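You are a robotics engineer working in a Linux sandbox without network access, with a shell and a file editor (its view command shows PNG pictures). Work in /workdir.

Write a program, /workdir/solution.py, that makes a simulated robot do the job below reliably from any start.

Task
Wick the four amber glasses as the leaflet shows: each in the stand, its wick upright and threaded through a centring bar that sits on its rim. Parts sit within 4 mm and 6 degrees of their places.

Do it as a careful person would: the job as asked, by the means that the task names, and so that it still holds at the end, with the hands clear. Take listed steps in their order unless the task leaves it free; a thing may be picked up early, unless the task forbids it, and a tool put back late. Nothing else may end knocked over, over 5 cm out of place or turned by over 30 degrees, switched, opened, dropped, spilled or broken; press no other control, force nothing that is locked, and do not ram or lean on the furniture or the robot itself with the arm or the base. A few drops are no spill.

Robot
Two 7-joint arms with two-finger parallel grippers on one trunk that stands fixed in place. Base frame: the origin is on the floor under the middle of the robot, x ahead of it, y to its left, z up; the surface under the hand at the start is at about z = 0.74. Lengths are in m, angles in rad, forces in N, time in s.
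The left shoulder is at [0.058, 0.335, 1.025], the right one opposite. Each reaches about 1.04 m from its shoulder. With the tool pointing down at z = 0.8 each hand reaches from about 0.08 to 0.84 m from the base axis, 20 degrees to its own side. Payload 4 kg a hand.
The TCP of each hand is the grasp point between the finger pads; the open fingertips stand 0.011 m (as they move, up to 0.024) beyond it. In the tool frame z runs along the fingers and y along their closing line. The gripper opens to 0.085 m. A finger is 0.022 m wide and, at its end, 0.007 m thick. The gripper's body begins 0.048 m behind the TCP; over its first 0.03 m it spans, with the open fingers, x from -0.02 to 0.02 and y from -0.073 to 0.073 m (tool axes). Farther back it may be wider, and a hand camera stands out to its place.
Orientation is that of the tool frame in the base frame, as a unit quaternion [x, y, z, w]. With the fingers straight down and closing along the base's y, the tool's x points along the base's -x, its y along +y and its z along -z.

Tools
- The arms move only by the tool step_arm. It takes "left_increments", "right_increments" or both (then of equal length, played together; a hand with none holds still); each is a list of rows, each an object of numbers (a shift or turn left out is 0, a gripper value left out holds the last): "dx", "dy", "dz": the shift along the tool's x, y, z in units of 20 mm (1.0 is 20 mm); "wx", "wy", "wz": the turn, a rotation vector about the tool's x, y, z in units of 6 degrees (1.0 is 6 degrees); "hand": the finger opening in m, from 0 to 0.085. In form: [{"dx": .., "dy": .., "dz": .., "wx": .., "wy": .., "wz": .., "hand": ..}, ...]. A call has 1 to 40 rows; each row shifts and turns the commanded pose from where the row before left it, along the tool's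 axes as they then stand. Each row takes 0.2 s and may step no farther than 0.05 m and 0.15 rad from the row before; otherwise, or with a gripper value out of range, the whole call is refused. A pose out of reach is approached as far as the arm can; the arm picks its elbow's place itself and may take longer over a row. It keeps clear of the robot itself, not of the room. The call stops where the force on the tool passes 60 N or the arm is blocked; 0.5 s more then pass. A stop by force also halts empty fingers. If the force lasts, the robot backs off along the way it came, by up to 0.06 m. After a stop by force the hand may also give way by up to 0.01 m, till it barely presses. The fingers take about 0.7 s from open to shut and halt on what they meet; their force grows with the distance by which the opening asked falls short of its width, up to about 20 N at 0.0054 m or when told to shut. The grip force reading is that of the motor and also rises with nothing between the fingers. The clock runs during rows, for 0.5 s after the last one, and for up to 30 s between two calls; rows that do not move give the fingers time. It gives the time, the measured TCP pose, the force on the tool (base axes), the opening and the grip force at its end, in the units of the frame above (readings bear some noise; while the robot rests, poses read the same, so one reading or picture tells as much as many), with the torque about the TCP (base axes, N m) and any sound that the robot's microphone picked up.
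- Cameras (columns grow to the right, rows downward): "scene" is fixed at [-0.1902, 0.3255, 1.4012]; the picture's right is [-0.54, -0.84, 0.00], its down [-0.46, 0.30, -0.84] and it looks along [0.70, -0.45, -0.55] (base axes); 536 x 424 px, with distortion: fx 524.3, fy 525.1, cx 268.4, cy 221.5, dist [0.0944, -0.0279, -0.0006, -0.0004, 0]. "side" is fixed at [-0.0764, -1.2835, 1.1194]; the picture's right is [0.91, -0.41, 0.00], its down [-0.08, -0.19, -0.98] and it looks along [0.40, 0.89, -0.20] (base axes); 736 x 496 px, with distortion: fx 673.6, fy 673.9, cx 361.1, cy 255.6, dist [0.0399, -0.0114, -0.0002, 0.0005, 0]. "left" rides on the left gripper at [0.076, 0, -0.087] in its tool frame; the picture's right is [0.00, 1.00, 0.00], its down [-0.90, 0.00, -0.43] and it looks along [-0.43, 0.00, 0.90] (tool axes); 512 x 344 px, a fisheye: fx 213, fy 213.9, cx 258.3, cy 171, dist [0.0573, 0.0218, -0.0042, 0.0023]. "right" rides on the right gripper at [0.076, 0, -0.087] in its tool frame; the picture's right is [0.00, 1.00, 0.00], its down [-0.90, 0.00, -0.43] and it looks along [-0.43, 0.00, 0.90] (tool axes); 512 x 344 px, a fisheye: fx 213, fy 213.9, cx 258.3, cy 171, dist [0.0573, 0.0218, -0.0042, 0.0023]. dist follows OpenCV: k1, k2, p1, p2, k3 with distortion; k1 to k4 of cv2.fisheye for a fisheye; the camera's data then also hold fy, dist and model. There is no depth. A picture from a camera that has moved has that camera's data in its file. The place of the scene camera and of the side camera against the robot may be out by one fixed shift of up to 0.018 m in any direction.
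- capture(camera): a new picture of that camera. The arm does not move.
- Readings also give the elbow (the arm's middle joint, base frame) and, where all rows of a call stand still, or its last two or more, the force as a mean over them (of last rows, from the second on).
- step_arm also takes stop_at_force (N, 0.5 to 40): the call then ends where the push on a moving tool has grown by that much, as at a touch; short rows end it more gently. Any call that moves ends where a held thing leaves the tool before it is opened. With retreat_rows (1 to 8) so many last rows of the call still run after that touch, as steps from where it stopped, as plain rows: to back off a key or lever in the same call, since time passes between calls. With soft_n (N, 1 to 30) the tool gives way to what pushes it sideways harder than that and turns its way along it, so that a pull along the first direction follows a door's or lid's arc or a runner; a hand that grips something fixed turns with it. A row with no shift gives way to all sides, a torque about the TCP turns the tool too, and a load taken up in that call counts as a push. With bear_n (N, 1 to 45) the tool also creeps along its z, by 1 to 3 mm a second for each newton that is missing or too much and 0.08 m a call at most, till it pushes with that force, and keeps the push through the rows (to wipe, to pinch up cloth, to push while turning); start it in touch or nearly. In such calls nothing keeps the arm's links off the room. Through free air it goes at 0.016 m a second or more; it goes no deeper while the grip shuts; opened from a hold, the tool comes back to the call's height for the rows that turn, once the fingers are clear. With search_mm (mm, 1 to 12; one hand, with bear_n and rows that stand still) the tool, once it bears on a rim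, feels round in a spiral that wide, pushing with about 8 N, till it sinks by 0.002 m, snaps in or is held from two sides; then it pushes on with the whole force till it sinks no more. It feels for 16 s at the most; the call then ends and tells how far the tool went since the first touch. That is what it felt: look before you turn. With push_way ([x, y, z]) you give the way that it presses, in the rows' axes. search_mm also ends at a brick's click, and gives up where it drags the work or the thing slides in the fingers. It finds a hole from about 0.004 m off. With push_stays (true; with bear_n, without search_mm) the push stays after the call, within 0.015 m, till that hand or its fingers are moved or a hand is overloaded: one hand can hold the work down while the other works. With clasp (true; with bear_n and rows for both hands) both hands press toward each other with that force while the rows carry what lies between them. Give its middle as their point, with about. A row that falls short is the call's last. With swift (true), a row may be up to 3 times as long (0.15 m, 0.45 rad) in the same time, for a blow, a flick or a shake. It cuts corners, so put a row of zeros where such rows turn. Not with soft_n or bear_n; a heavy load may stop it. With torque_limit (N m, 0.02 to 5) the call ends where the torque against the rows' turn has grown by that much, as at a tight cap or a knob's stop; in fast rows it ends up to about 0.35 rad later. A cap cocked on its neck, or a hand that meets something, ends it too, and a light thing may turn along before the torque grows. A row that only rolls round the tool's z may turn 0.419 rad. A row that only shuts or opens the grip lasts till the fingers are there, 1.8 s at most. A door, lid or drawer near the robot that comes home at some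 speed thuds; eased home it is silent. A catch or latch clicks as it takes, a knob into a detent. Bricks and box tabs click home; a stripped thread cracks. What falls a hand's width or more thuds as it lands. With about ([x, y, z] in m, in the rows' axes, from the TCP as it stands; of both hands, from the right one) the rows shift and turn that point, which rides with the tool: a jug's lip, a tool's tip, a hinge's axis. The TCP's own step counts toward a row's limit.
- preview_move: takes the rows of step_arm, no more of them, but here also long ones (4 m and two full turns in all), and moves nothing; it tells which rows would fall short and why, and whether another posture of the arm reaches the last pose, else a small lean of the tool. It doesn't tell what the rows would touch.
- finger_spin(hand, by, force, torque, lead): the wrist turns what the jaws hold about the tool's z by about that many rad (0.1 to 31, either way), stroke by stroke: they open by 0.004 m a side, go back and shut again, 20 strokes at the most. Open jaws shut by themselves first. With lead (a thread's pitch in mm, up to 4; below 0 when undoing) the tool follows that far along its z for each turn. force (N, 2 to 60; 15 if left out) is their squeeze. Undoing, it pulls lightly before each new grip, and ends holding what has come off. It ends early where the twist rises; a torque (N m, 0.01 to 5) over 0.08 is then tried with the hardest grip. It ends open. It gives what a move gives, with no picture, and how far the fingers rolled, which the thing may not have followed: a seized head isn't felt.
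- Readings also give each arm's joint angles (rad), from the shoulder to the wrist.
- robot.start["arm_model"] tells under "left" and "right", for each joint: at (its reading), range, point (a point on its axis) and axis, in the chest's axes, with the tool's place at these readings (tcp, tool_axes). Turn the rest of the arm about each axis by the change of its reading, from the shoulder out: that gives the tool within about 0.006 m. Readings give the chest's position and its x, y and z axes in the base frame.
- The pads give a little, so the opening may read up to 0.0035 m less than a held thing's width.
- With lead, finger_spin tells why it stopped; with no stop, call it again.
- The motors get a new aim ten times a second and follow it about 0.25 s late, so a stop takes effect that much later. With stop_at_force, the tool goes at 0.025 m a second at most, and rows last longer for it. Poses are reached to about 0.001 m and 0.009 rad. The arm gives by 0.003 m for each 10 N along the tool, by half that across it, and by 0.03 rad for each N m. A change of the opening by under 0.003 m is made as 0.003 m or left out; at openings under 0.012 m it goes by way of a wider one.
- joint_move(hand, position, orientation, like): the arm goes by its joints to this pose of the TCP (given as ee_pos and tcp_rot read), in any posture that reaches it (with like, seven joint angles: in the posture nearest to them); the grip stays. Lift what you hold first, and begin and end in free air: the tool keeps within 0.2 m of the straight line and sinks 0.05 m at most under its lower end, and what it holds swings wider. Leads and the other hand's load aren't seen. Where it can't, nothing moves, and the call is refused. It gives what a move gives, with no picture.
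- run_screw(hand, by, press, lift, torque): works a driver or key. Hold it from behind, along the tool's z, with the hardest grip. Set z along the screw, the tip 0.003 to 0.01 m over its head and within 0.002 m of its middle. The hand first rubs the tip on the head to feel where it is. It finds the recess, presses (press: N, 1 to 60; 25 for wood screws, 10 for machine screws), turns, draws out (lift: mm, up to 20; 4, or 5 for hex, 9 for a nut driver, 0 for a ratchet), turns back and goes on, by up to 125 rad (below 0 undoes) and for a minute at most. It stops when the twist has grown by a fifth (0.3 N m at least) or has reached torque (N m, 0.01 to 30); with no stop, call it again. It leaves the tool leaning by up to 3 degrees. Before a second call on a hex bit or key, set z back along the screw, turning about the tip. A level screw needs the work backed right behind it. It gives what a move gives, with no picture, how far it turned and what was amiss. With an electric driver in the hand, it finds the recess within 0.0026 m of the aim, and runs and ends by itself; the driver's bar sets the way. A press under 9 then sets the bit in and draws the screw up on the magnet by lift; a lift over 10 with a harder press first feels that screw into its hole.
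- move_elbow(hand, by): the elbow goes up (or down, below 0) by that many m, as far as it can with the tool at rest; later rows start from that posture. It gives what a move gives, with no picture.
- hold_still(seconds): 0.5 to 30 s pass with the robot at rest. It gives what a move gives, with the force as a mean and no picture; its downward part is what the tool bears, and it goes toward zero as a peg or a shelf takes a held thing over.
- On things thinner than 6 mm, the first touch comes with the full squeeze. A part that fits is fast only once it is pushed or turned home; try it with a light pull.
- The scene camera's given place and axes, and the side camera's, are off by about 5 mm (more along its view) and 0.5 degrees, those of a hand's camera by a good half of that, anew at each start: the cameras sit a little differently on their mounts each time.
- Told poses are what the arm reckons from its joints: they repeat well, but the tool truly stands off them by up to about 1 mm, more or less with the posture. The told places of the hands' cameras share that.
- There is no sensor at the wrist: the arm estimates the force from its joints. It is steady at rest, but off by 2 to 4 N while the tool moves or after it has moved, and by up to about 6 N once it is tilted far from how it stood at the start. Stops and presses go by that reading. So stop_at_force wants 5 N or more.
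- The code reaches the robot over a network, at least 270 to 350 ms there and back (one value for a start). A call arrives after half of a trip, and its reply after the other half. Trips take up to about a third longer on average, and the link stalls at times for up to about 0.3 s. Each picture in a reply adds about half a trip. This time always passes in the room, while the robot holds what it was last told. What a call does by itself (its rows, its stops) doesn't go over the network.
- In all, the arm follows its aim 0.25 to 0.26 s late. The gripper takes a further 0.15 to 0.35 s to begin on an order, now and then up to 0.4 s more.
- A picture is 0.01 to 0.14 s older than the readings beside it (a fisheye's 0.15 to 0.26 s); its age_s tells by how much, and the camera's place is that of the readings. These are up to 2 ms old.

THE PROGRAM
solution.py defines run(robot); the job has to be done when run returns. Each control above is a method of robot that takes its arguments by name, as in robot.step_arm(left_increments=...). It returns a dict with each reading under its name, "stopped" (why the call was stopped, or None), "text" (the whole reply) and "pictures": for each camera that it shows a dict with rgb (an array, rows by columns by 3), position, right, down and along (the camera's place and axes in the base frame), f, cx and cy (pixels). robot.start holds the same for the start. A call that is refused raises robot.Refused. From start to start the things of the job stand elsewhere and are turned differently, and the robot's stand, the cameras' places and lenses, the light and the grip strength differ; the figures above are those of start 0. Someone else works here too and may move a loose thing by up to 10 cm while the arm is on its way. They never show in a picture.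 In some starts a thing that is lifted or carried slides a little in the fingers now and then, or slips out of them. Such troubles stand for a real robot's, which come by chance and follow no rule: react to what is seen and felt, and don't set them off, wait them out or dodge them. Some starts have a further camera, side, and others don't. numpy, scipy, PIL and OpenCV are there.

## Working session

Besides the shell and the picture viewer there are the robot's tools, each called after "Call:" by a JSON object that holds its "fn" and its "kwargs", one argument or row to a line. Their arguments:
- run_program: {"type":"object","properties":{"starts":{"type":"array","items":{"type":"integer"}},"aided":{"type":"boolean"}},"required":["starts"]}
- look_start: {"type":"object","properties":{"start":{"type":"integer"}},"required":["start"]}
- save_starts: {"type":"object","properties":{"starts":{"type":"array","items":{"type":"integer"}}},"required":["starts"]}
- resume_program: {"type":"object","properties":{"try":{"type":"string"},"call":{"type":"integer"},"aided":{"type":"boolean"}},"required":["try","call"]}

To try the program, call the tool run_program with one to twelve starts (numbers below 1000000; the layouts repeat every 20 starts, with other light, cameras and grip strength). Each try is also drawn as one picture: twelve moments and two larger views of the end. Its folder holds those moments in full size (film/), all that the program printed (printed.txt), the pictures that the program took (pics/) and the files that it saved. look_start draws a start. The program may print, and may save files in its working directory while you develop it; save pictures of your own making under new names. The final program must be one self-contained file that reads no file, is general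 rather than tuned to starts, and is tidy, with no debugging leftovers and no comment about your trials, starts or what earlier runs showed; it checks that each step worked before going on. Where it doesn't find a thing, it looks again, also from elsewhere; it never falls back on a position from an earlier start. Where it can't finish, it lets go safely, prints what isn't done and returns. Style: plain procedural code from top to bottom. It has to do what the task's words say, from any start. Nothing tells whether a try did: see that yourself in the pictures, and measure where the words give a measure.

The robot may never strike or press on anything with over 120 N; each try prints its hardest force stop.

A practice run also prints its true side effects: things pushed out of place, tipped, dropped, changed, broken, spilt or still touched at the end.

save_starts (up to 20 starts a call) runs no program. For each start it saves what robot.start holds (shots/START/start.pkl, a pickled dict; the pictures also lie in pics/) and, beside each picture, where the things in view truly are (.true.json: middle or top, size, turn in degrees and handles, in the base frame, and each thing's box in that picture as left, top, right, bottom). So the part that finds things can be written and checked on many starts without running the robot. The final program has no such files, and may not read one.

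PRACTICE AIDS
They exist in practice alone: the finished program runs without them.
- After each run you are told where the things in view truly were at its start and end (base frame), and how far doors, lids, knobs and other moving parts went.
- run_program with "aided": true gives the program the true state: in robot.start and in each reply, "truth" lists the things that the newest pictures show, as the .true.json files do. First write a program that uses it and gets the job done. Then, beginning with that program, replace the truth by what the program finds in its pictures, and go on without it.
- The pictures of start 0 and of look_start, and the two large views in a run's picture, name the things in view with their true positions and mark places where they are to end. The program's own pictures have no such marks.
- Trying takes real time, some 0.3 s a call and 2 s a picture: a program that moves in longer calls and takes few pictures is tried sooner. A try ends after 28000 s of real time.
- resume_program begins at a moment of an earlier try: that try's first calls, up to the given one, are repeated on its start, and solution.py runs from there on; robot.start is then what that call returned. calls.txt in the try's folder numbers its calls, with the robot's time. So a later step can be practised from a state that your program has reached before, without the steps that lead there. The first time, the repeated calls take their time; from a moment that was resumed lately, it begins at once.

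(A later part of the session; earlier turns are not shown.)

Call:
{"fn": "run_program", "kwargs": {
  "starts": [244,245,246,247,248,249,250,251,252,253,258,259],
  "aided": true
}}

```text
start 244: the program ran to its end; ended at 957 s after 388 calls; force stops 0; side effects: none; picture: runs/030_start244/film.png
truly, at the start (base frame, m): amber glass middle [0.46, 0.215, 0.777], turned -177.0 degrees; long wick middle [0.553, -0.335, 0.792], turned -90.0 degrees; centring bar middle [0.409, -0.207, 0.756], turned -144.0 degrees; amber glass middle [0.553, 0.267, 0.777], turned -52.0 degrees; long wick middle [0.553, -0.41, 0.792], turned -90.0 degrees; centring bar middle [0.4, -0.144, 0.756], turned 158.0 degrees; amber glass middle [0.418, 0.124, 0.777], turned 139.0 degrees; long wick middle [0.483, -0.335, 0.792], turned -90.0 degrees; centring bar middle [0.359, -0.083, 0.756], turned 165.0 degrees; amber glass middle [0.537, 0.175, 0.777], turned -18.0 degrees; long wick middle [0.483, -0.41, 0.792], turned -90.0 degrees; centring bar middle [0.418, -0.451, 0.756], turned -68.0 degrees; blue work board middle [0.453, -0.12, 0.744], turned -90.0 degrees; pouring stand middle [0.518, -0.12, 0.763], turned -90.0 degrees; candle batch leaflet middle [0.758, -0.073, 0.873], turned -88.0 degrees
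truly, at the end (base frame, m): amber glass middle [0.518, -0.08, 0.793], turned 138.0 degrees; long wick middle [0.518, -0.08, 0.814], turned -79.0 degrees; centring bar middle [0.518, -0.16, 0.822], turned 0.0 degrees; amber glass middle [0.517, -0.004, 0.793], turned -5.0 degrees; long wick middle [0.519, -0.16, 0.814], turned -89.0 degrees; centring bar middle [0.517, -0.081, 0.822], turned -180.0 degrees; amber glass middle [0.519, -0.237, 0.793], turned 86.0 degrees; long wick middle [0.517, -0.004, 0.814], turned -89.0 degrees; centring bar middle [0.517, -0.004, 0.822], turned -179.0 degrees; amber glass middle [0.519, -0.16, 0.793], turned -18.0 degrees; long wick middle [0.519, -0.238, 0.814], turned -89.0 degrees; centring bar middle [0.52, -0.237, 0.822], turned -180.0 degrees; pouring stand middle [0.518, -0.12, 0.763], turned -90.0 degrees; blue work board middle [0.453, -0.12, 0.744], turned -90.0 degrees; candle batch leaflet middle [0.758, -0.073, 0.873], turned -88.0 degrees
Looking again: injected drop of glass
Looking again: injected drop of wick
Looking again: injected drop of bar
Not done: nothing
VERDICT GOOD glass 1.0/0 1.4/0 1.0/0 1.4/0 | wick 1.4/2 1.4/1 1.0/0 1.4/1 | bar 2.0/0 1.0/0 1.0/0 1.4/1

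start 245: the program ran to its end; ended at 1012 s after 415 calls; force stops 0; side effects: none; picture: runs/030_start245/film.png
truly, at the start (base frame, m): amber glass middle [0.542, 0.106, 0.777], turned 125.0 degrees; long wick middle [0.503, -0.385, 0.792], turned -90.0 degrees; centring bar middle [0.51, -0.546, 0.756], turned -29.0 degrees; amber glass middle [0.463, 0.199, 0.777], turned -117.0 degrees; long wick middle [0.503, -0.46, 0.792], turned -90.0 degrees; centring bar middle [0.468, -0.425, 0.756], turned 89.0 degrees; amber glass middle [0.277, -0.114, 0.777], turned 162.0 degrees; long wick middle [0.433, -0.385, 0.792], turned -90.0 degrees; centring bar middle [0.287, -0.363, 0.756], turned -149.0 degrees; amber glass middle [0.335, 0.07, 0.777], turned 45.0 degrees; long wick middle [0.433, -0.46, 0.792], turned -90.0 degrees; centring bar middle [0.363, -0.507, 0.756], turned -42.0 degrees; pouring stand middle [0.468, -0.17, 0.763], turned -90.0 degrees; blue work board middle [0.403, -0.17, 0.744], turned -90.0 degrees; candle batch leaflet middle [0.726, -0.14, 0.873], turned -92.0 degrees
truly, at the end (base frame, m): amber glass middle [0.467, -0.208, 0.793], turned 109.0 degrees; long wick middle [0.469, -0.132, 0.814], turned -60.0 degrees; centring bar middle [0.468, -0.209, 0.822], turned 180.0 degrees; amber glass middle [0.467, -0.053, 0.793], turned -161.0 degrees; long wick middle [0.468, -0.208, 0.814], turned -90.0 degrees; centring bar middle [0.467, -0.053, 0.822], turned 0.0 degrees; amber glass middle [0.469, -0.287, 0.793], turned 162.0 degrees; long wick middle [0.468, -0.053, 0.814], turned -90.0 degrees; centring bar middle [0.469, -0.288, 0.822], turned 0.0 degrees; amber glass middle [0.468, -0.132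, 0.793], turned 68.0 degrees; long wick middle [0.468, -0.288, 0.814], turned -127.0 degrees; centring bar middle [0.469, -0.132, 0.822], turned 180.0 degrees; pouring stand middle [0.468, -0.17, 0.763], turned -90.0 degrees; blue work board middle [0.403, -0.17, 0.744], turned -90.0 degrees; candle batch leaflet middle [0.726, -0.14, 0.873], turned -92.0 degrees
Looking again: injected drop of glass
Looking again: injected drop of wick
Looking again: injected drop of bar
Not done: nothing
VERDICT GOOD glass 1.0/0 1.4/0 1.0/0 1.0/0 | wick 1.0/0 1.0/0 1.4/0 0.0/0 | bar 1.4/0 0.2/0 1.4/0 1.0/0

start 246: the program ran to its end; ended at 1137 s after 482 calls; force stops 0; side effects: none; picture: runs/030_start246/film.png
truly, at the start (base frame, m): amber glass middle [0.314, -0.169, 0.777], turned -108.0 degrees; long wick middle [0.503, -0.385, 0.792], turned -90.0 degrees; centring bar middle [0.366, -0.401, 0.756], turned -99.0 degrees; amber glass middle [0.418, 0.215, 0.777], turned 18.0 degrees; long wick middle [0.503, -0.46, 0.792], turned -90.0 degrees; centring bar middle [0.272, -0.366, 0.756], turned 19.0 degrees; amber glass middle [0.47, 0.054, 0.777], turned 71.0 degrees; long wick middle [0.433, -0.385, 0.792], turned -90.0 degrees; centring bar middle [0.561, -0.535, 0.756], turned 95.0 degrees; amber glass middle [0.337, 0.084, 0.777], turned 17.0 degrees; long wick middle [0.433, -0.46, 0.792], turned -90.0 degrees; centring bar middle [0.311, -0.466, 0.756], turned -128.0 degrees; pouring stand middle [0.468, -0.17, 0.763], turned -90.0 degrees; blue work board middle [0.403, -0.17, 0.744], turned -90.0 degrees; candle batch leaflet middle [0.711, -0.222, 0.873], turned -81.0 degrees
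truly, at the end (base frame, m): amber glass middle [0.467, -0.052, 0.793], turned -5.0 degrees; long wick middle [0.468, -0.13, 0.814], turned -90.0 degrees; centring bar middle [0.468, -0.051, 0.822], turned 180.0 degrees; amber glass middle [0.468, -0.13, 0.793], turned 14.0 degrees; long wick middle [0.467, -0.208, 0.814], turned -90.0 degrees; centring bar middle [0.468, -0.208, 0.822], turned -180.0 degrees; amber glass middle [0.469, -0.287, 0.793], turned 71.0 degrees; long wick middle [0.468, -0.052, 0.814], turned -90.0 degrees; centring bar middle [0.469, -0.287, 0.822], turned 0.0 degrees; amber glass middle [0.468, -0.209, 0.793], turned 17.0 degrees; long wick middle [0.469, -0.286, 0.814], turned 140.0 degrees; centring bar middle [0.468, -0.131, 0.822], turned 180.0 degrees; pouring stand middle [0.468, -0.17, 0.763], turned -90.0 degrees; blue work board middle [0.403, -0.17, 0.744], turned -90.0 degrees; candle batch leaflet middle [0.711, -0.222, 0.873], turned -81.0 degrees
Looking again: injected drop of glass
Looking again: a glass is not where it was seen
Looking again: injected drop of wick
Looking again: the fingers did not close on the wick
Looking again: injected drop of bar
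Not done: nothing
VERDICT GOOD glass 1.0/0 0.3/0 1.0/0 1.4/0 | wick 1.4/0 1.4/1 1.0/0 1.0/0 | bar 1.0/0 1.0/0 0.2/0 2.0/0

start 247: the program ran to its end; ended at 1035 s after 438 calls; force stops 0; side effects: none; picture: runs/030_start247/film.png
truly, at the start (base frame, m): amber glass middle [0.374, 0.109, 0.777], turned -110.0 degrees; long wick middle [0.503, -0.385, 0.792], turned -90.0 degrees; centring bar middle [0.262, -0.347, 0.756], turned -39.0 degrees; amber glass middle [0.575, 0.142, 0.774], turned 81.0 degrees; long wick middle [0.503, -0.46, 0.792], turned -90.0 degrees; centring bar middle [0.246, -0.165, 0.756], turned -72.0 degrees; amber glass middle [0.487, 0.177, 0.777], turned 15.0 degrees; long wick middle [0.433, -0.385, 0.792], turned -90.0 degrees; centring bar middle [0.367, -0.451, 0.756], turned -145.0 degrees; amber glass middle [0.343, -0.087, 0.777], turned -15.0 degrees; long wick middle [0.433, -0.46, 0.792], turned -90.0 degrees; centring bar middle [0.367, -0.538, 0.756], turned 37.0 degrees; pouring stand middle [0.468, -0.17, 0.763], turned -90.0 degrees; candle batch leaflet middle [0.699, -0.235, 0.873], turned -91.0 degrees; blue work board middle [0.403, -0.17, 0.744], turned -90.0 degrees
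truly, at the end (base frame, m): amber glass middle [0.468, -0.209, 0.793], turned -110.0 degrees; long wick middle [0.468, -0.053, 0.814], turned -72.0 degrees; centring bar middle [0.468, -0.287, 0.822], turned -180.0 degrees; amber glass middle [0.468, -0.053, 0.793], turned 81.0 degrees; long wick middle [0.469, -0.287, 0.814], turned -76.0 degrees; centring bar middle [0.467, -0.053, 0.822], turned 0.0 degrees; amber glass middle [0.468, -0.13, 0.793], turned -30.0 degrees; long wick middle [0.468, -0.131, 0.814], turned -150.0 degrees; centring bar middle [0.468, -0.13, 0.822], turned 180.0 degrees; amber glass middle [0.469, -0.287, 0.793], turned -15.0 degrees; long wick middle [0.468, -0.207, 0.814], turned -117.0 degrees; centring bar middle [0.467, -0.208, 0.822], turned 0.0 degrees; pouring stand middle [0.468, -0.17, 0.763], turned -90.0 degrees; blue work board middle [0.403, -0.17, 0.744], turned -90.0 degrees; candle batch leaflet middle [0.699, -0.235, 0.873], turned -91.0 degrees
Looking again: injected drop of glass
Looking again: injected drop of wick
Looking again: injected drop of bar
Looking again: the bar did not go down to its place
Not done: nothing
VERDICT GOOD glass 1.0/0 0.3/0 1.0/0 0.3/0 | wick 1.0/0 2.0/0 0.0/1 0.0/0 | bar 0.2/0 1.4/0 1.0/0 1.0/0

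start 248: the program ran to its end; ended at 1030 s after 430 calls; force stops 0; side effects: none; picture: runs/030_start248/film.png
truly, at the start (base frame, m): amber glass middle [0.299, 0.137, 0.777], turned -29.0 degrees; long wick middle [0.503, -0.385, 0.792], turned -90.0 degrees; centring bar middle [0.276, -0.27, 0.756], turned -168.0 degrees; amber glass middle [0.431, 0.193, 0.777], turned -152.0 degrees; long wick middle [0.503, -0.46, 0.792], turned -90.0 degrees; centring bar middle [0.266, -0.07, 0.756], turned 157.0 degrees; amber glass middle [0.299, -0.003, 0.777], turned 170.0 degrees; long wick middle [0.433, -0.385, 0.792], turned -90.0 degrees; centring bar middle [0.297, -0.406, 0.756], turned 24.0 degrees; amber glass middle [0.347, -0.113, 0.777], turned -54.0 degrees; long wick middle [0.433, -0.46, 0.792], turned -90.0 degrees; centring bar middle [0.322, -0.554, 0.756], turned -113.0 degrees; pouring stand middle [0.468, -0.17, 0.763], turned -90.0 degrees; candle batch leaflet middle [0.688, -0.13, 0.873], turned -90.0 degrees; blue work board middle [0.403, -0.17, 0.744], turned -90.0 degrees
truly, at the end (base frame, m): amber glass middle [0.468, -0.132, 0.793], turned 22.0 degrees; long wick middle [0.469, -0.054, 0.814], turned -90.0 degrees; centring bar middle [0.468, -0.131, 0.822], turned -180.0 degrees; amber glass middle [0.469, -0.054, 0.793], turned -156.0 degrees; long wick middle [0.468, -0.209, 0.814], turned -90.0 degrees; centring bar middle [0.469, -0.054, 0.822], turned 180.0 degrees; amber glass middle [0.468, -0.209, 0.793], turned -99.0 degrees; long wick middle [0.469, -0.287, 0.814], turned 29.0 degrees; centring bar middle [0.468, -0.208, 0.822], turned 0.0 degrees; amber glass middle [0.469, -0.287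, 0.793], turned -54.0 degrees; long wick middle [0.468, -0.132, 0.814], turned -60.0 degrees; centring bar middle [0.47, -0.287, 0.822], turned 0.0 degrees; pouring stand middle [0.468, -0.17, 0.763], turned -90.0 degrees; blue work board middle [0.403, -0.17, 0.744], turned -90.0 degrees; candle batch leaflet middle [0.688, -0.13, 0.873], turned -90.0 degrees
Looking again: injected drop of glass
Looking again: injected drop of wick
Looking again: injected drop of bar
Not done: nothing
VERDICT GOOD glass 1.0/0 0.3/0 1.0/0 1.4/0 | wick 1.0/1 0.0/1 1.0/1 1.4/0 | bar 2.0/0 1.0/0 0.2/0 1.4/0

start 249: the program ran to its end; ended at 1024 s after 434 calls; force stops 0; side effects: none; picture: runs/030_start249/film.png
truly, at the start (base frame, m): amber glass middle [0.285, 0.009, 0.777], turned 44.0 degrees; long wick middle [0.503, -0.385, 0.792], turned -90.0 degrees; centring bar middle [0.322, -0.217, 0.756], turned -100.0 degrees; amber glass middle [0.527, 0.188, 0.777], turned 135.0 degrees; long wick middle [0.503, -0.46, 0.792], turned -90.0 degrees; centring bar middle [0.555, -0.525, 0.756], turned -78.0 degrees; amber glass middle [0.509, 0.049, 0.777], turned -92.0 degrees; long wick middle [0.433, -0.385, 0.792], turned -90.0 degrees; centring bar middle [0.249, -0.404, 0.756], turned -113.0 degrees; amber glass middle [0.317, 0.185, 0.777], turned -151.0 degrees; long wick middle [0.433, -0.46, 0.792], turned -90.0 degrees; centring bar middle [0.45, -0.544, 0.756], turned 105.0 degrees; pouring stand middle [0.468, -0.17, 0.763], turned -90.0 degrees; blue work board middle [0.403, -0.17, 0.744], turned -90.0 degrees; candle batch leaflet middle [0.71, -0.14, 0.873], turned -86.0 degrees
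truly, at the end (base frame, m): amber glass middle [0.468, -0.209, 0.793], turned 0.0 degrees; long wick middle [0.468, -0.052, 0.814], turned -120.0 degrees; centring bar middle [0.467, -0.053, 0.822], turned 180.0 degrees; amber glass middle [0.467, -0.053, 0.793], turned 90.0 degrees; long wick middle [0.468, -0.287, 0.814], turned -36.0 degrees; centring bar middle [0.468, -0.132, 0.822], turned 0.0 degrees; amber glass middle [0.469, -0.287, 0.793], turned -90.0 degrees; long wick middle [0.468, -0.131, 0.814], turned -90.0 degrees; centring bar middle [0.467, -0.208, 0.822], turned 0.0 degrees; amber glass middle [0.468, -0.132, 0.793], turned -151.0 degrees; long wick middle [0.467, -0.209, 0.814], turned -90.0 degrees; centring bar middle [0.468, -0.287, 0.822], turned 0.0 degrees; pouring stand middle [0.468, -0.17, 0.763], turned -90.0 degrees; blue work board middle [0.403, -0.17, 0.744], turned -90.0 degrees; candle batch leaflet middle [0.71, -0.14, 0.873], turned -86.0 degrees
Looking again: injected drop of glass
Looking again: stopped in row 4 (right hand): the held thing left the tool; the commanded pose is now the measured one
Looking again: injected drop of wick
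Looking again: injected drop of bar
Not done: nothing
VERDICT GOOD glass 1.0/0 0.3/0 1.0/0 1.0/0 | wick 0.0/0 1.0/1 0.0/0 1.0/1 | bar 0.2/0 1.4/0 1.0/0 1.0/0

start 250: the program ran to its end; ended at 980 s after 400 calls; force stops 0; side effects: none; picture: runs/030_start250/film.png
truly, at the start (base frame, m): amber glass middle [0.358, -0.141, 0.777], turned 94.0 degrees; long wick middle [0.503, -0.385, 0.792], turned -90.0 degrees; centring bar middle [0.319, -0.282, 0.756], turned 137.0 degrees; amber glass middle [0.512, 0.073, 0.777], turned -168.0 degrees; long wick middle [0.503, -0.46, 0.792], turned -90.0 degrees; centring bar middle [0.568, -0.459, 0.752], turned 46.0 degrees; amber glass middle [0.322, -0.03, 0.777], turned -121.0 degrees; long wick middle [0.433, -0.385, 0.792], turned -90.0 degrees; centring bar middle [0.262, -0.301, 0.756], turned -104.0 degrees; amber glass middle [0.444, 0.194, 0.777], turned 76.0 degrees; long wick middle [0.433, -0.46, 0.792], turned -90.0 degrees; centring bar middle [0.283, -0.175, 0.756], turned -67.0 degrees; pouring stand middle [0.468, -0.17, 0.763], turned -90.0 degrees; blue work board middle [0.403, -0.17, 0.744], turned -90.0 degrees; candle batch leaflet middle [0.705, -0.196, 0.873], turned -85.0 degrees
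truly, at the end (base frame, m): amber glass middle [0.468, -0.287, 0.793], turned 94.0 degrees; long wick middle [0.468, -0.208, 0.814], turned -95.0 degrees; centring bar middle [0.468, -0.054, 0.822], turned -180.0 degrees; amber glass middle [0.467, -0.132, 0.793], turned -148.0 degrees; long wick middle [0.468, -0.286, 0.814], turned -90.0 degrees; centring bar middle [0.468, -0.209, 0.822], turned 0.0 degrees; amber glass middle [0.467, -0.209, 0.793], turned -121.0 degrees; long wick middle [0.469, -0.053, 0.814], turned -90.0 degrees; centring bar middle [0.466, -0.131, 0.822], turned 0.0 degrees; amber glass middle [0.469, -0.054, 0.793], turned 76.0 degrees; long wick middle [0.467, -0.131, 0.814], turned -90.0 degrees; centring bar middle [0.467, -0.286, 0.822], turned 180.0 degrees; pouring stand middle [0.468, -0.17, 0.763], turned -90.0 degrees; blue work board middle [0.403, -0.17, 0.744], turned -90.0 degrees; candle batch leaflet middle [0.705, -0.196, 0.873], turned -85.0 degrees
Looking again: injected drop of glass
Looking again: injected drop of wick
Looking again: injected drop of bar
Not done: nothing
VERDICT GOOD glass 0.3/0 1.0/0 1.4/0 1.4/0 | wick 1.0/0 1.0/0 1.0/1 1.0/2 | bar 1.4/0 0.2/0 2.0/0 1.0/0

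start 251: the program ran to its end; ended at 1608 s after 667 calls; force stops 0; side effects: none; picture: runs/030_start251/film.png
truly, at the start (base frame, m): amber glass middle [0.612, 0.108, 0.777], turned -77.0 degrees; long wick middle [0.603, -0.335, 0.792], turned -90.0 degrees; centring bar middle [0.442, 0.005, 0.756], turned -91.0 degrees; amber glass middle [0.349, -0.015, 0.777], turned -129.0 degrees; long wick middle [0.603, -0.41, 0.792], turned -90.0 degrees; centring bar middle [0.376, -0.472, 0.756], turned 0.0 degrees; amber glass middle [0.482, 0.268, 0.777], turned 133.0 degrees; long wick middle [0.533, -0.335, 0.792], turned -90.0 degrees; centring bar middle [0.395, -0.165, 0.756], turned -16.0 degrees; amber glass middle [0.449, 0.176, 0.777], turned -17.0 degrees; long wick middle [0.533, -0.41, 0.792], turned -90.0 degrees; centring bar middle [0.608, -0.508, 0.756], turned 121.0 degrees; blue work board middle [0.503, -0.12, 0.744], turned -90.0 degrees; pouring stand middle [0.568, -0.12, 0.763], turned -90.0 degrees
truly, at the end (base frame, m): amber glass middle [0.566, -0.069, 0.793], turned -26.0 degrees; long wick middle [0.563, -0.147, 0.814], turned -92.0 degrees; centring bar middle [0.568, 0.009, 0.822], turned 178.0 degrees; amber glass middle [0.563, -0.223, 0.793], turned -136.0 degrees; long wick middle [0.566, -0.068, 0.814], turned -62.0 degrees; centring bar middle [0.562, -0.147, 0.822], turned -2.0 degrees; amber glass middle [0.569, 0.009, 0.793], turned 148.0 degrees; long wick middle [0.567, 0.009, 0.814], turned -91.0 degrees; centring bar middle [0.562, -0.224, 0.822], turned -2.0 degrees; amber glass middle [0.563, -0.146, 0.793], turned -18.0 degrees; long wick middle [0.562, -0.224, 0.814],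 turned 79.0 degrees; centring bar middle [0.565, -0.068, 0.822], turned -2.0 degrees; pouring stand middle [0.565, -0.107, 0.763], turned -92.0 degrees; blue work board middle [0.503, -0.12, 0.744], turned -90.0 degrees; candle batch leaflet middle [0.805, -0.149, 0.873], turned -82.0 degrees
Looking again: injected drop of glass
Looking again: injected drop of wick
Looking again: injected drop of bar
Looking again: a bar lay out of the fingers' reach
Looking again: a bar is not where it was seen
Looking again: a bar lay out of the fingers' reach
Looking again: a bar lay out of the fingers' reach
Looking again: a bar lay out of the fingers' reach
Looking again: the stand is not where it was seen
Looking again: the stand is not where it was seen
Not done: nothing
VERDICT GOOD glass 2.3/0 0.7/0 1.1/0 1.0/0 | wick 1.1/0 1.2/1 0.4/0 2.3/0 | bar 1.1/0 1.9/0 1.4/0 1.4/0

start 252: the program ran to its end; ended at 964 s after 414 calls; force stops 0; side effects: none; picture: runs/030_start252/film.png
truly, at the start (base frame, m): amber glass middle [0.328, 0.127, 0.777], turned -71.0 degrees; long wick middle [0.553, -0.335, 0.792], turned -90.0 degrees; centring bar middle [0.396, -0.023, 0.756], turned -52.0 degrees; amber glass middle [0.302, -0.03, 0.777], turned -171.0 degrees; long wick middle [0.553, -0.41, 0.792], turned -90.0 degrees; centring bar middle [0.389, -0.409, 0.756], turned -24.0 degrees; amber glass middle [0.498, 0.277, 0.777], turned -80.0 degrees; long wick middle [0.483, -0.335, 0.792], turned -90.0 degrees; centring bar middle [0.606, -0.348, 0.756], turned 97.0 degrees; amber glass middle [0.529, 0.11, 0.777], turned -90.0 degrees; long wick middle [0.483, -0.41, 0.792], turned -90.0 degrees; centring bar middle [0.313, -0.472, 0.756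], turned -58.0 degrees; pouring stand middle [0.518, -0.12, 0.763], turned -90.0 degrees; blue work board middle [0.453, -0.12, 0.744], turned -90.0 degrees; candle batch leaflet middle [0.768, -0.14, 0.873], turned -78.0 degrees
truly, at the end (base frame, m): amber glass middle [0.517, -0.159, 0.793], turned -71.0 degrees; long wick middle [0.518, -0.003, 0.814], turned -91.0 degrees; centring bar middle [0.517, -0.159, 0.822], turned 179.0 degrees; amber glass middle [0.517, -0.237, 0.793], turned -171.0 degrees; long wick middle [0.517, -0.159, 0.814], turned -90.0 degrees; centring bar middle [0.517, -0.003, 0.822], turned 180.0 degrees; amber glass middle [0.518, -0.003, 0.793], turned -81.0 degrees; long wick middle [0.518, -0.081, 0.814], turned -90.0 degrees; centring bar middle [0.517, -0.081, 0.822], turned 0.0 degrees; amber glass middle [0.517, -0.082, 0.793], turned -151.0 degrees; long wick middle [0.518, -0.237, 0.814], turned -79.0 degrees; centring bar middle [0.517, -0.237, 0.822], turned 0.0 degrees; pouring stand middle [0.518, -0.12, 0.763], turned -90.0 degrees; blue work board middle [0.453, -0.12, 0.744], turned -90.0 degrees; candle batch leaflet middle [0.768, -0.14, 0.873], turned -78.0 degrees
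Looking again: injected drop of glass
Looking again: injected drop of wick
Looking again: injected drop of bar
Not done: nothing
VERDICT GOOD glass 1.0/0 1.0/0 1.4/0 0.3/0 | wick 0.0/0 1.0/0 0.0/0 0.0/0 | bar 1.0/0 1.0/0 1.0/0 1.0/0

start 253: the program ran to its end; ended at 1212 s after 475 calls; force stops 0; side effects: none; picture: runs/030_start253/film.png
truly, at the start (base frame, m): amber glass middle [0.492, 0.242, 0.774], turned -158.0 degrees; long wick middle [0.603, -0.385, 0.792], turned -90.0 degrees; centring bar middle [0.446, -0.511, 0.756], turned -167.0 degrees; amber glass middle [0.396, 0.041, 0.777], turned -4.0 degrees; long wick middle [0.603, -0.46, 0.792], turned -90.0 degrees; centring bar middle [0.353, -0.097, 0.753], turned 154.0 degrees; amber glass middle [0.558, 0.139, 0.777], turned 75.0 degrees; long wick middle [0.533, -0.385, 0.792], turned -90.0 degrees; centring bar middle [0.447, -0.455, 0.756], turned -44.0 degrees; amber glass middle [0.443, -0.042, 0.777], turned -33.0 degrees; long wick middle [0.533, -0.46, 0.792], turned -90.0 degrees; centring bar middle [0.653, -0.474, 0.756], turned -47.0 degrees; pouring stand middle [0.568, -0.17, 0.763], turned -90.0 degrees; blue work board middle [0.503, -0.17, 0.744], turned -90.0 degrees; candle batch leaflet middle [0.802, -0.204, 0.873], turned -92.0 degrees
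truly, at the end (base frame, m): amber glass middle [0.569, -0.053, 0.793], turned -180.0 degrees; long wick middle [0.568, -0.053, 0.814], turned -90.0 degrees; centring bar middle [0.569, -0.288, 0.822], turned 0.0 degrees; amber glass middle [0.568, -0.208, 0.793], turned -5.0 degrees; long wick middle [0.567, -0.131, 0.814], turned -90.0 degrees; centring bar middle [0.568, -0.053, 0.822], turned -179.0 degrees; amber glass middle [0.567, -0.131, 0.793], turned 30.0 degrees; long wick middle [0.567, -0.287, 0.814], turned 50.0 degrees; centring bar middle [0.567, -0.131, 0.822], turned -180.0 degrees; amber glass middle [0.568, -0.287, 0.793], turned -32.0 degrees; long wick middle [0.567, -0.208, 0.814], turned -90.0 degrees; centring bar middle [0.568, -0.208, 0.822], turned 0.0 degrees; pouring stand middle [0.568, -0.17, 0.763], turned -90.0 degrees; blue work board middle [0.503, -0.17, 0.744], turned -90.0 degrees; candle batch leaflet middle [0.802, -0.204, 0.873], turned -92.0 degrees
Looking again: injected drop of glass
Looking again: injected drop of wick
Looking again: the fingers did not close on the wick
Looking again: the fingers did not close on the wick
Looking again: injected drop of bar
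Not done: nothing
VERDICT GOOD glass 0.3/0 1.0/0 1.0/0 1.0/0 | wick 1.0/3 1.4/0 1.0/0 0.0/0 | bar 1.4/0 1.0/0 1.0/0 0.2/1

start 258: the program ran to its end; ended at 1138 s after 475 calls; force stops 0; side effects: none; picture: runs/030_start258/film.png
truly, at the start (base frame, m): amber glass middle [0.356, 0.141, 0.777], turned -37.0 degrees; long wick middle [0.503, -0.385, 0.792], turned -90.0 degrees; centring bar middle [0.246, -0.202, 0.756], turned -110.0 degrees; amber glass middle [0.287, -0.013, 0.777], turned -103.0 degrees; long wick middle [0.503, -0.46, 0.792], turned -90.0 degrees; centring bar middle [0.32, -0.546, 0.756], turned 88.0 degrees; amber glass middle [0.455, 0.058, 0.777], turned 1.0 degrees; long wick middle [0.433, -0.385, 0.792], turned -90.0 degrees; centring bar middle [0.431, -0.535, 0.756], turned 102.0 degrees; amber glass middle [0.486, 0.214, 0.777], turned 48.0 degrees; long wick middle [0.433, -0.46, 0.792], turned -90.0 degrees; centring bar middle [0.592, -0.433, 0.747], turned 102.0 degrees; pouring stand middle [0.468, -0.17, 0.763], turned -90.0 degrees; blue work board middle [0.403, -0.17, 0.744], turned -90.0 degrees; candle batch leaflet middle [0.721, -0.161, 0.873], turned -99.0 degrees
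truly, at the end (base frame, m): amber glass middle [0.469, -0.131, 0.793], turned -82.0 degrees; long wick middle [0.469, -0.132, 0.814], turned -90.0 degrees; centring bar middle [0.468, -0.053, 0.822], turned -180.0 degrees; amber glass middle [0.467, -0.286, 0.793], turned -99.0 degrees; long wick middle [0.469, -0.286, 0.814], turned 0.0 degrees; centring bar middle [0.469, -0.21, 0.822], turned 180.0 degrees; amber glass middle [0.469, -0.209, 0.793], turned 1.0 degrees; long wick middle [0.468, -0.053, 0.814], turned -90.0 degrees; centring bar middle [0.469, -0.131, 0.822], turned -180.0 degrees; amber glass middle [0.467, -0.054, 0.793], turned 3.0 degrees; long wick middle [0.469, -0.21, 0.814], turned -75.0 degrees; centring bar middle [0.469, -0.287, 0.822], turned 1.0 degrees; pouring stand middle [0.468, -0.17, 0.763], turned -90.0 degrees; blue work board middle [0.403, -0.17, 0.744], turned -90.0 degrees; candle batch leaflet middle [0.721, -0.161, 0.873], turned -99.0 degrees
Looking again: a glass is not where it was seen
Looking again: injected drop of glass
Looking again: injected drop of wick
Looking again: stopped in row 4 (right hand): the held thing left the tool; the commanded pose is now the measured one
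Looking again: the bar did not go down to its place
Not done: nothing
VERDICT GOOD glass 1.4/0 1.0/0 1.0/0 1.4/0 | wick 1.4/0 1.4/1 1.4/1 0.0/0 | bar 1.0/1 1.4/0 1.0/0 0.2/0

start 259: the program ran to its end; ended at 1027 s after 415 calls; force stops 0; side effects: none; picture: runs/030_start259/film.png
truly, at the start (base frame, m): amber glass middle [0.539, 0.092, 0.777], turned -72.0 degrees; long wick middle [0.503, -0.385, 0.792], turned -90.0 degrees; centring bar middle [0.206, -0.343, 0.747], turned 103.0 degrees; amber glass middle [0.332, -0.162, 0.777], turned -75.0 degrees; long wick middle [0.503, -0.46, 0.792], turned -90.0 degrees; centring bar middle [0.249, -0.077, 0.756], turned 100.0 degrees; amber glass middle [0.485, 0.204, 0.777], turned -93.0 degrees; long wick middle [0.433, -0.385, 0.792], turned -90.0 degrees; centring bar middle [0.371, -0.258, 0.756], turned -157.0 degrees; amber glass middle [0.337, 0.097, 0.777], turned -158.0 degrees; long wick middle [0.433, -0.46, 0.792], turned -90.0 degrees; centring bar middle [0.26, -0.524, 0.756], turned -87.0 degrees; pouring stand middle [0.468, -0.17, 0.763], turned -90.0 degrees; candle batch leaflet middle [0.704, -0.174, 0.873], turned -87.0 degrees; blue work board middle [0.403, -0.17, 0.744], turned -90.0 degrees
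truly, at the end (base frame, m): amber glass middle [0.469, -0.131, 0.793], turned 164.0 degrees; long wick middle [0.467, -0.208, 0.814], turned 12.0 degrees; centring bar middle [0.468, -0.208, 0.822], turned 0.0 degrees; amber glass middle [0.468, -0.286, 0.793], turned -75.0 degrees; long wick middle [0.468, -0.287, 0.814], turned -90.0 degrees; centring bar middle [0.469, -0.053, 0.822], turned -180.0 degrees; amber glass middle [0.469, -0.054, 0.793], turned -94.0 degrees; long wick middle [0.469, -0.053, 0.814], turned -30.0 degrees; centring bar middle [0.469, -0.131, 0.822], turned 180.0 degrees; amber glass middle [0.468, -0.209, 0.793], turned -159.0 degrees; long wick middle [0.468, -0.132, 0.814], turned -60.0 degrees; centring bar middle [0.469, -0.288, 0.822], turned -180.0 degrees; pouring stand middle [0.468, -0.17, 0.763], turned -90.0 degrees; blue work board middle [0.403, -0.17, 0.744], turned -90.0 degrees; candle batch leaflet middle [0.704, -0.174, 0.873], turned -87.0 degrees
Looking again: injected drop of glass
Looking again: injected drop of wick
Looking again: injected drop of bar
Not done: nothing
VERDICT GOOD glass 1.0/0 0.3/0 1.0/0 1.4/0 | wick 0.0/2 1.4/0 1.0/1 1.0/0 | bar 1.4/0 1.0/0 1.0/0 1.0/0
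```

```bash
cd /workdir; ls dev; ls runs | tail -20
```

```text
aided1.py
aided2.py
bench.py
brief.sh
build.sh
data.py
ed.py
final_v26.py
head.py
lib.py
live.py
motion0.py
p1_old.py
p1_v15.py
p1_v17.py
p1_v25.py
p1_v26.py
p1_v27.py
p1_vision.py
p2_motion.py
p2_v15.py
p2_v17.py
p2_v25.py
p2_v26.py
p2_v27.py
p3_debug.py
p4_fault.py
show.sh
sol.py
t2.py
t3.py
t4.py
t5.py
t_a.py
t_amber.py
t_close.py
t_close2.py
t_col.py
t_drops.py
t_ev.py
t_geo.py
t_geo2.py
t_glass.py
t_held.py
t_held2.py
t_hue.py
t_inglass.py
t_insp.py
t_insp2.py
t_insp3.py
t_one.py
t_plan.py
t_plan2.py
t_plan3.py
t_rod.py
t_show.py
t_side.py
t_side2.py
t_slide.py
t_stand.py
t_stand2.py
t_survey.py
v1.py
v2.py
027_start238
027_start239
027_start240
027_start241
027_start242
027_start243
028_start241
029_start242
030_start244
030_start245
030_start246
030_start247
030_start248
030_start249
030_start250
030_start251
030_start252
030_start253
030_start258
030_start259
```

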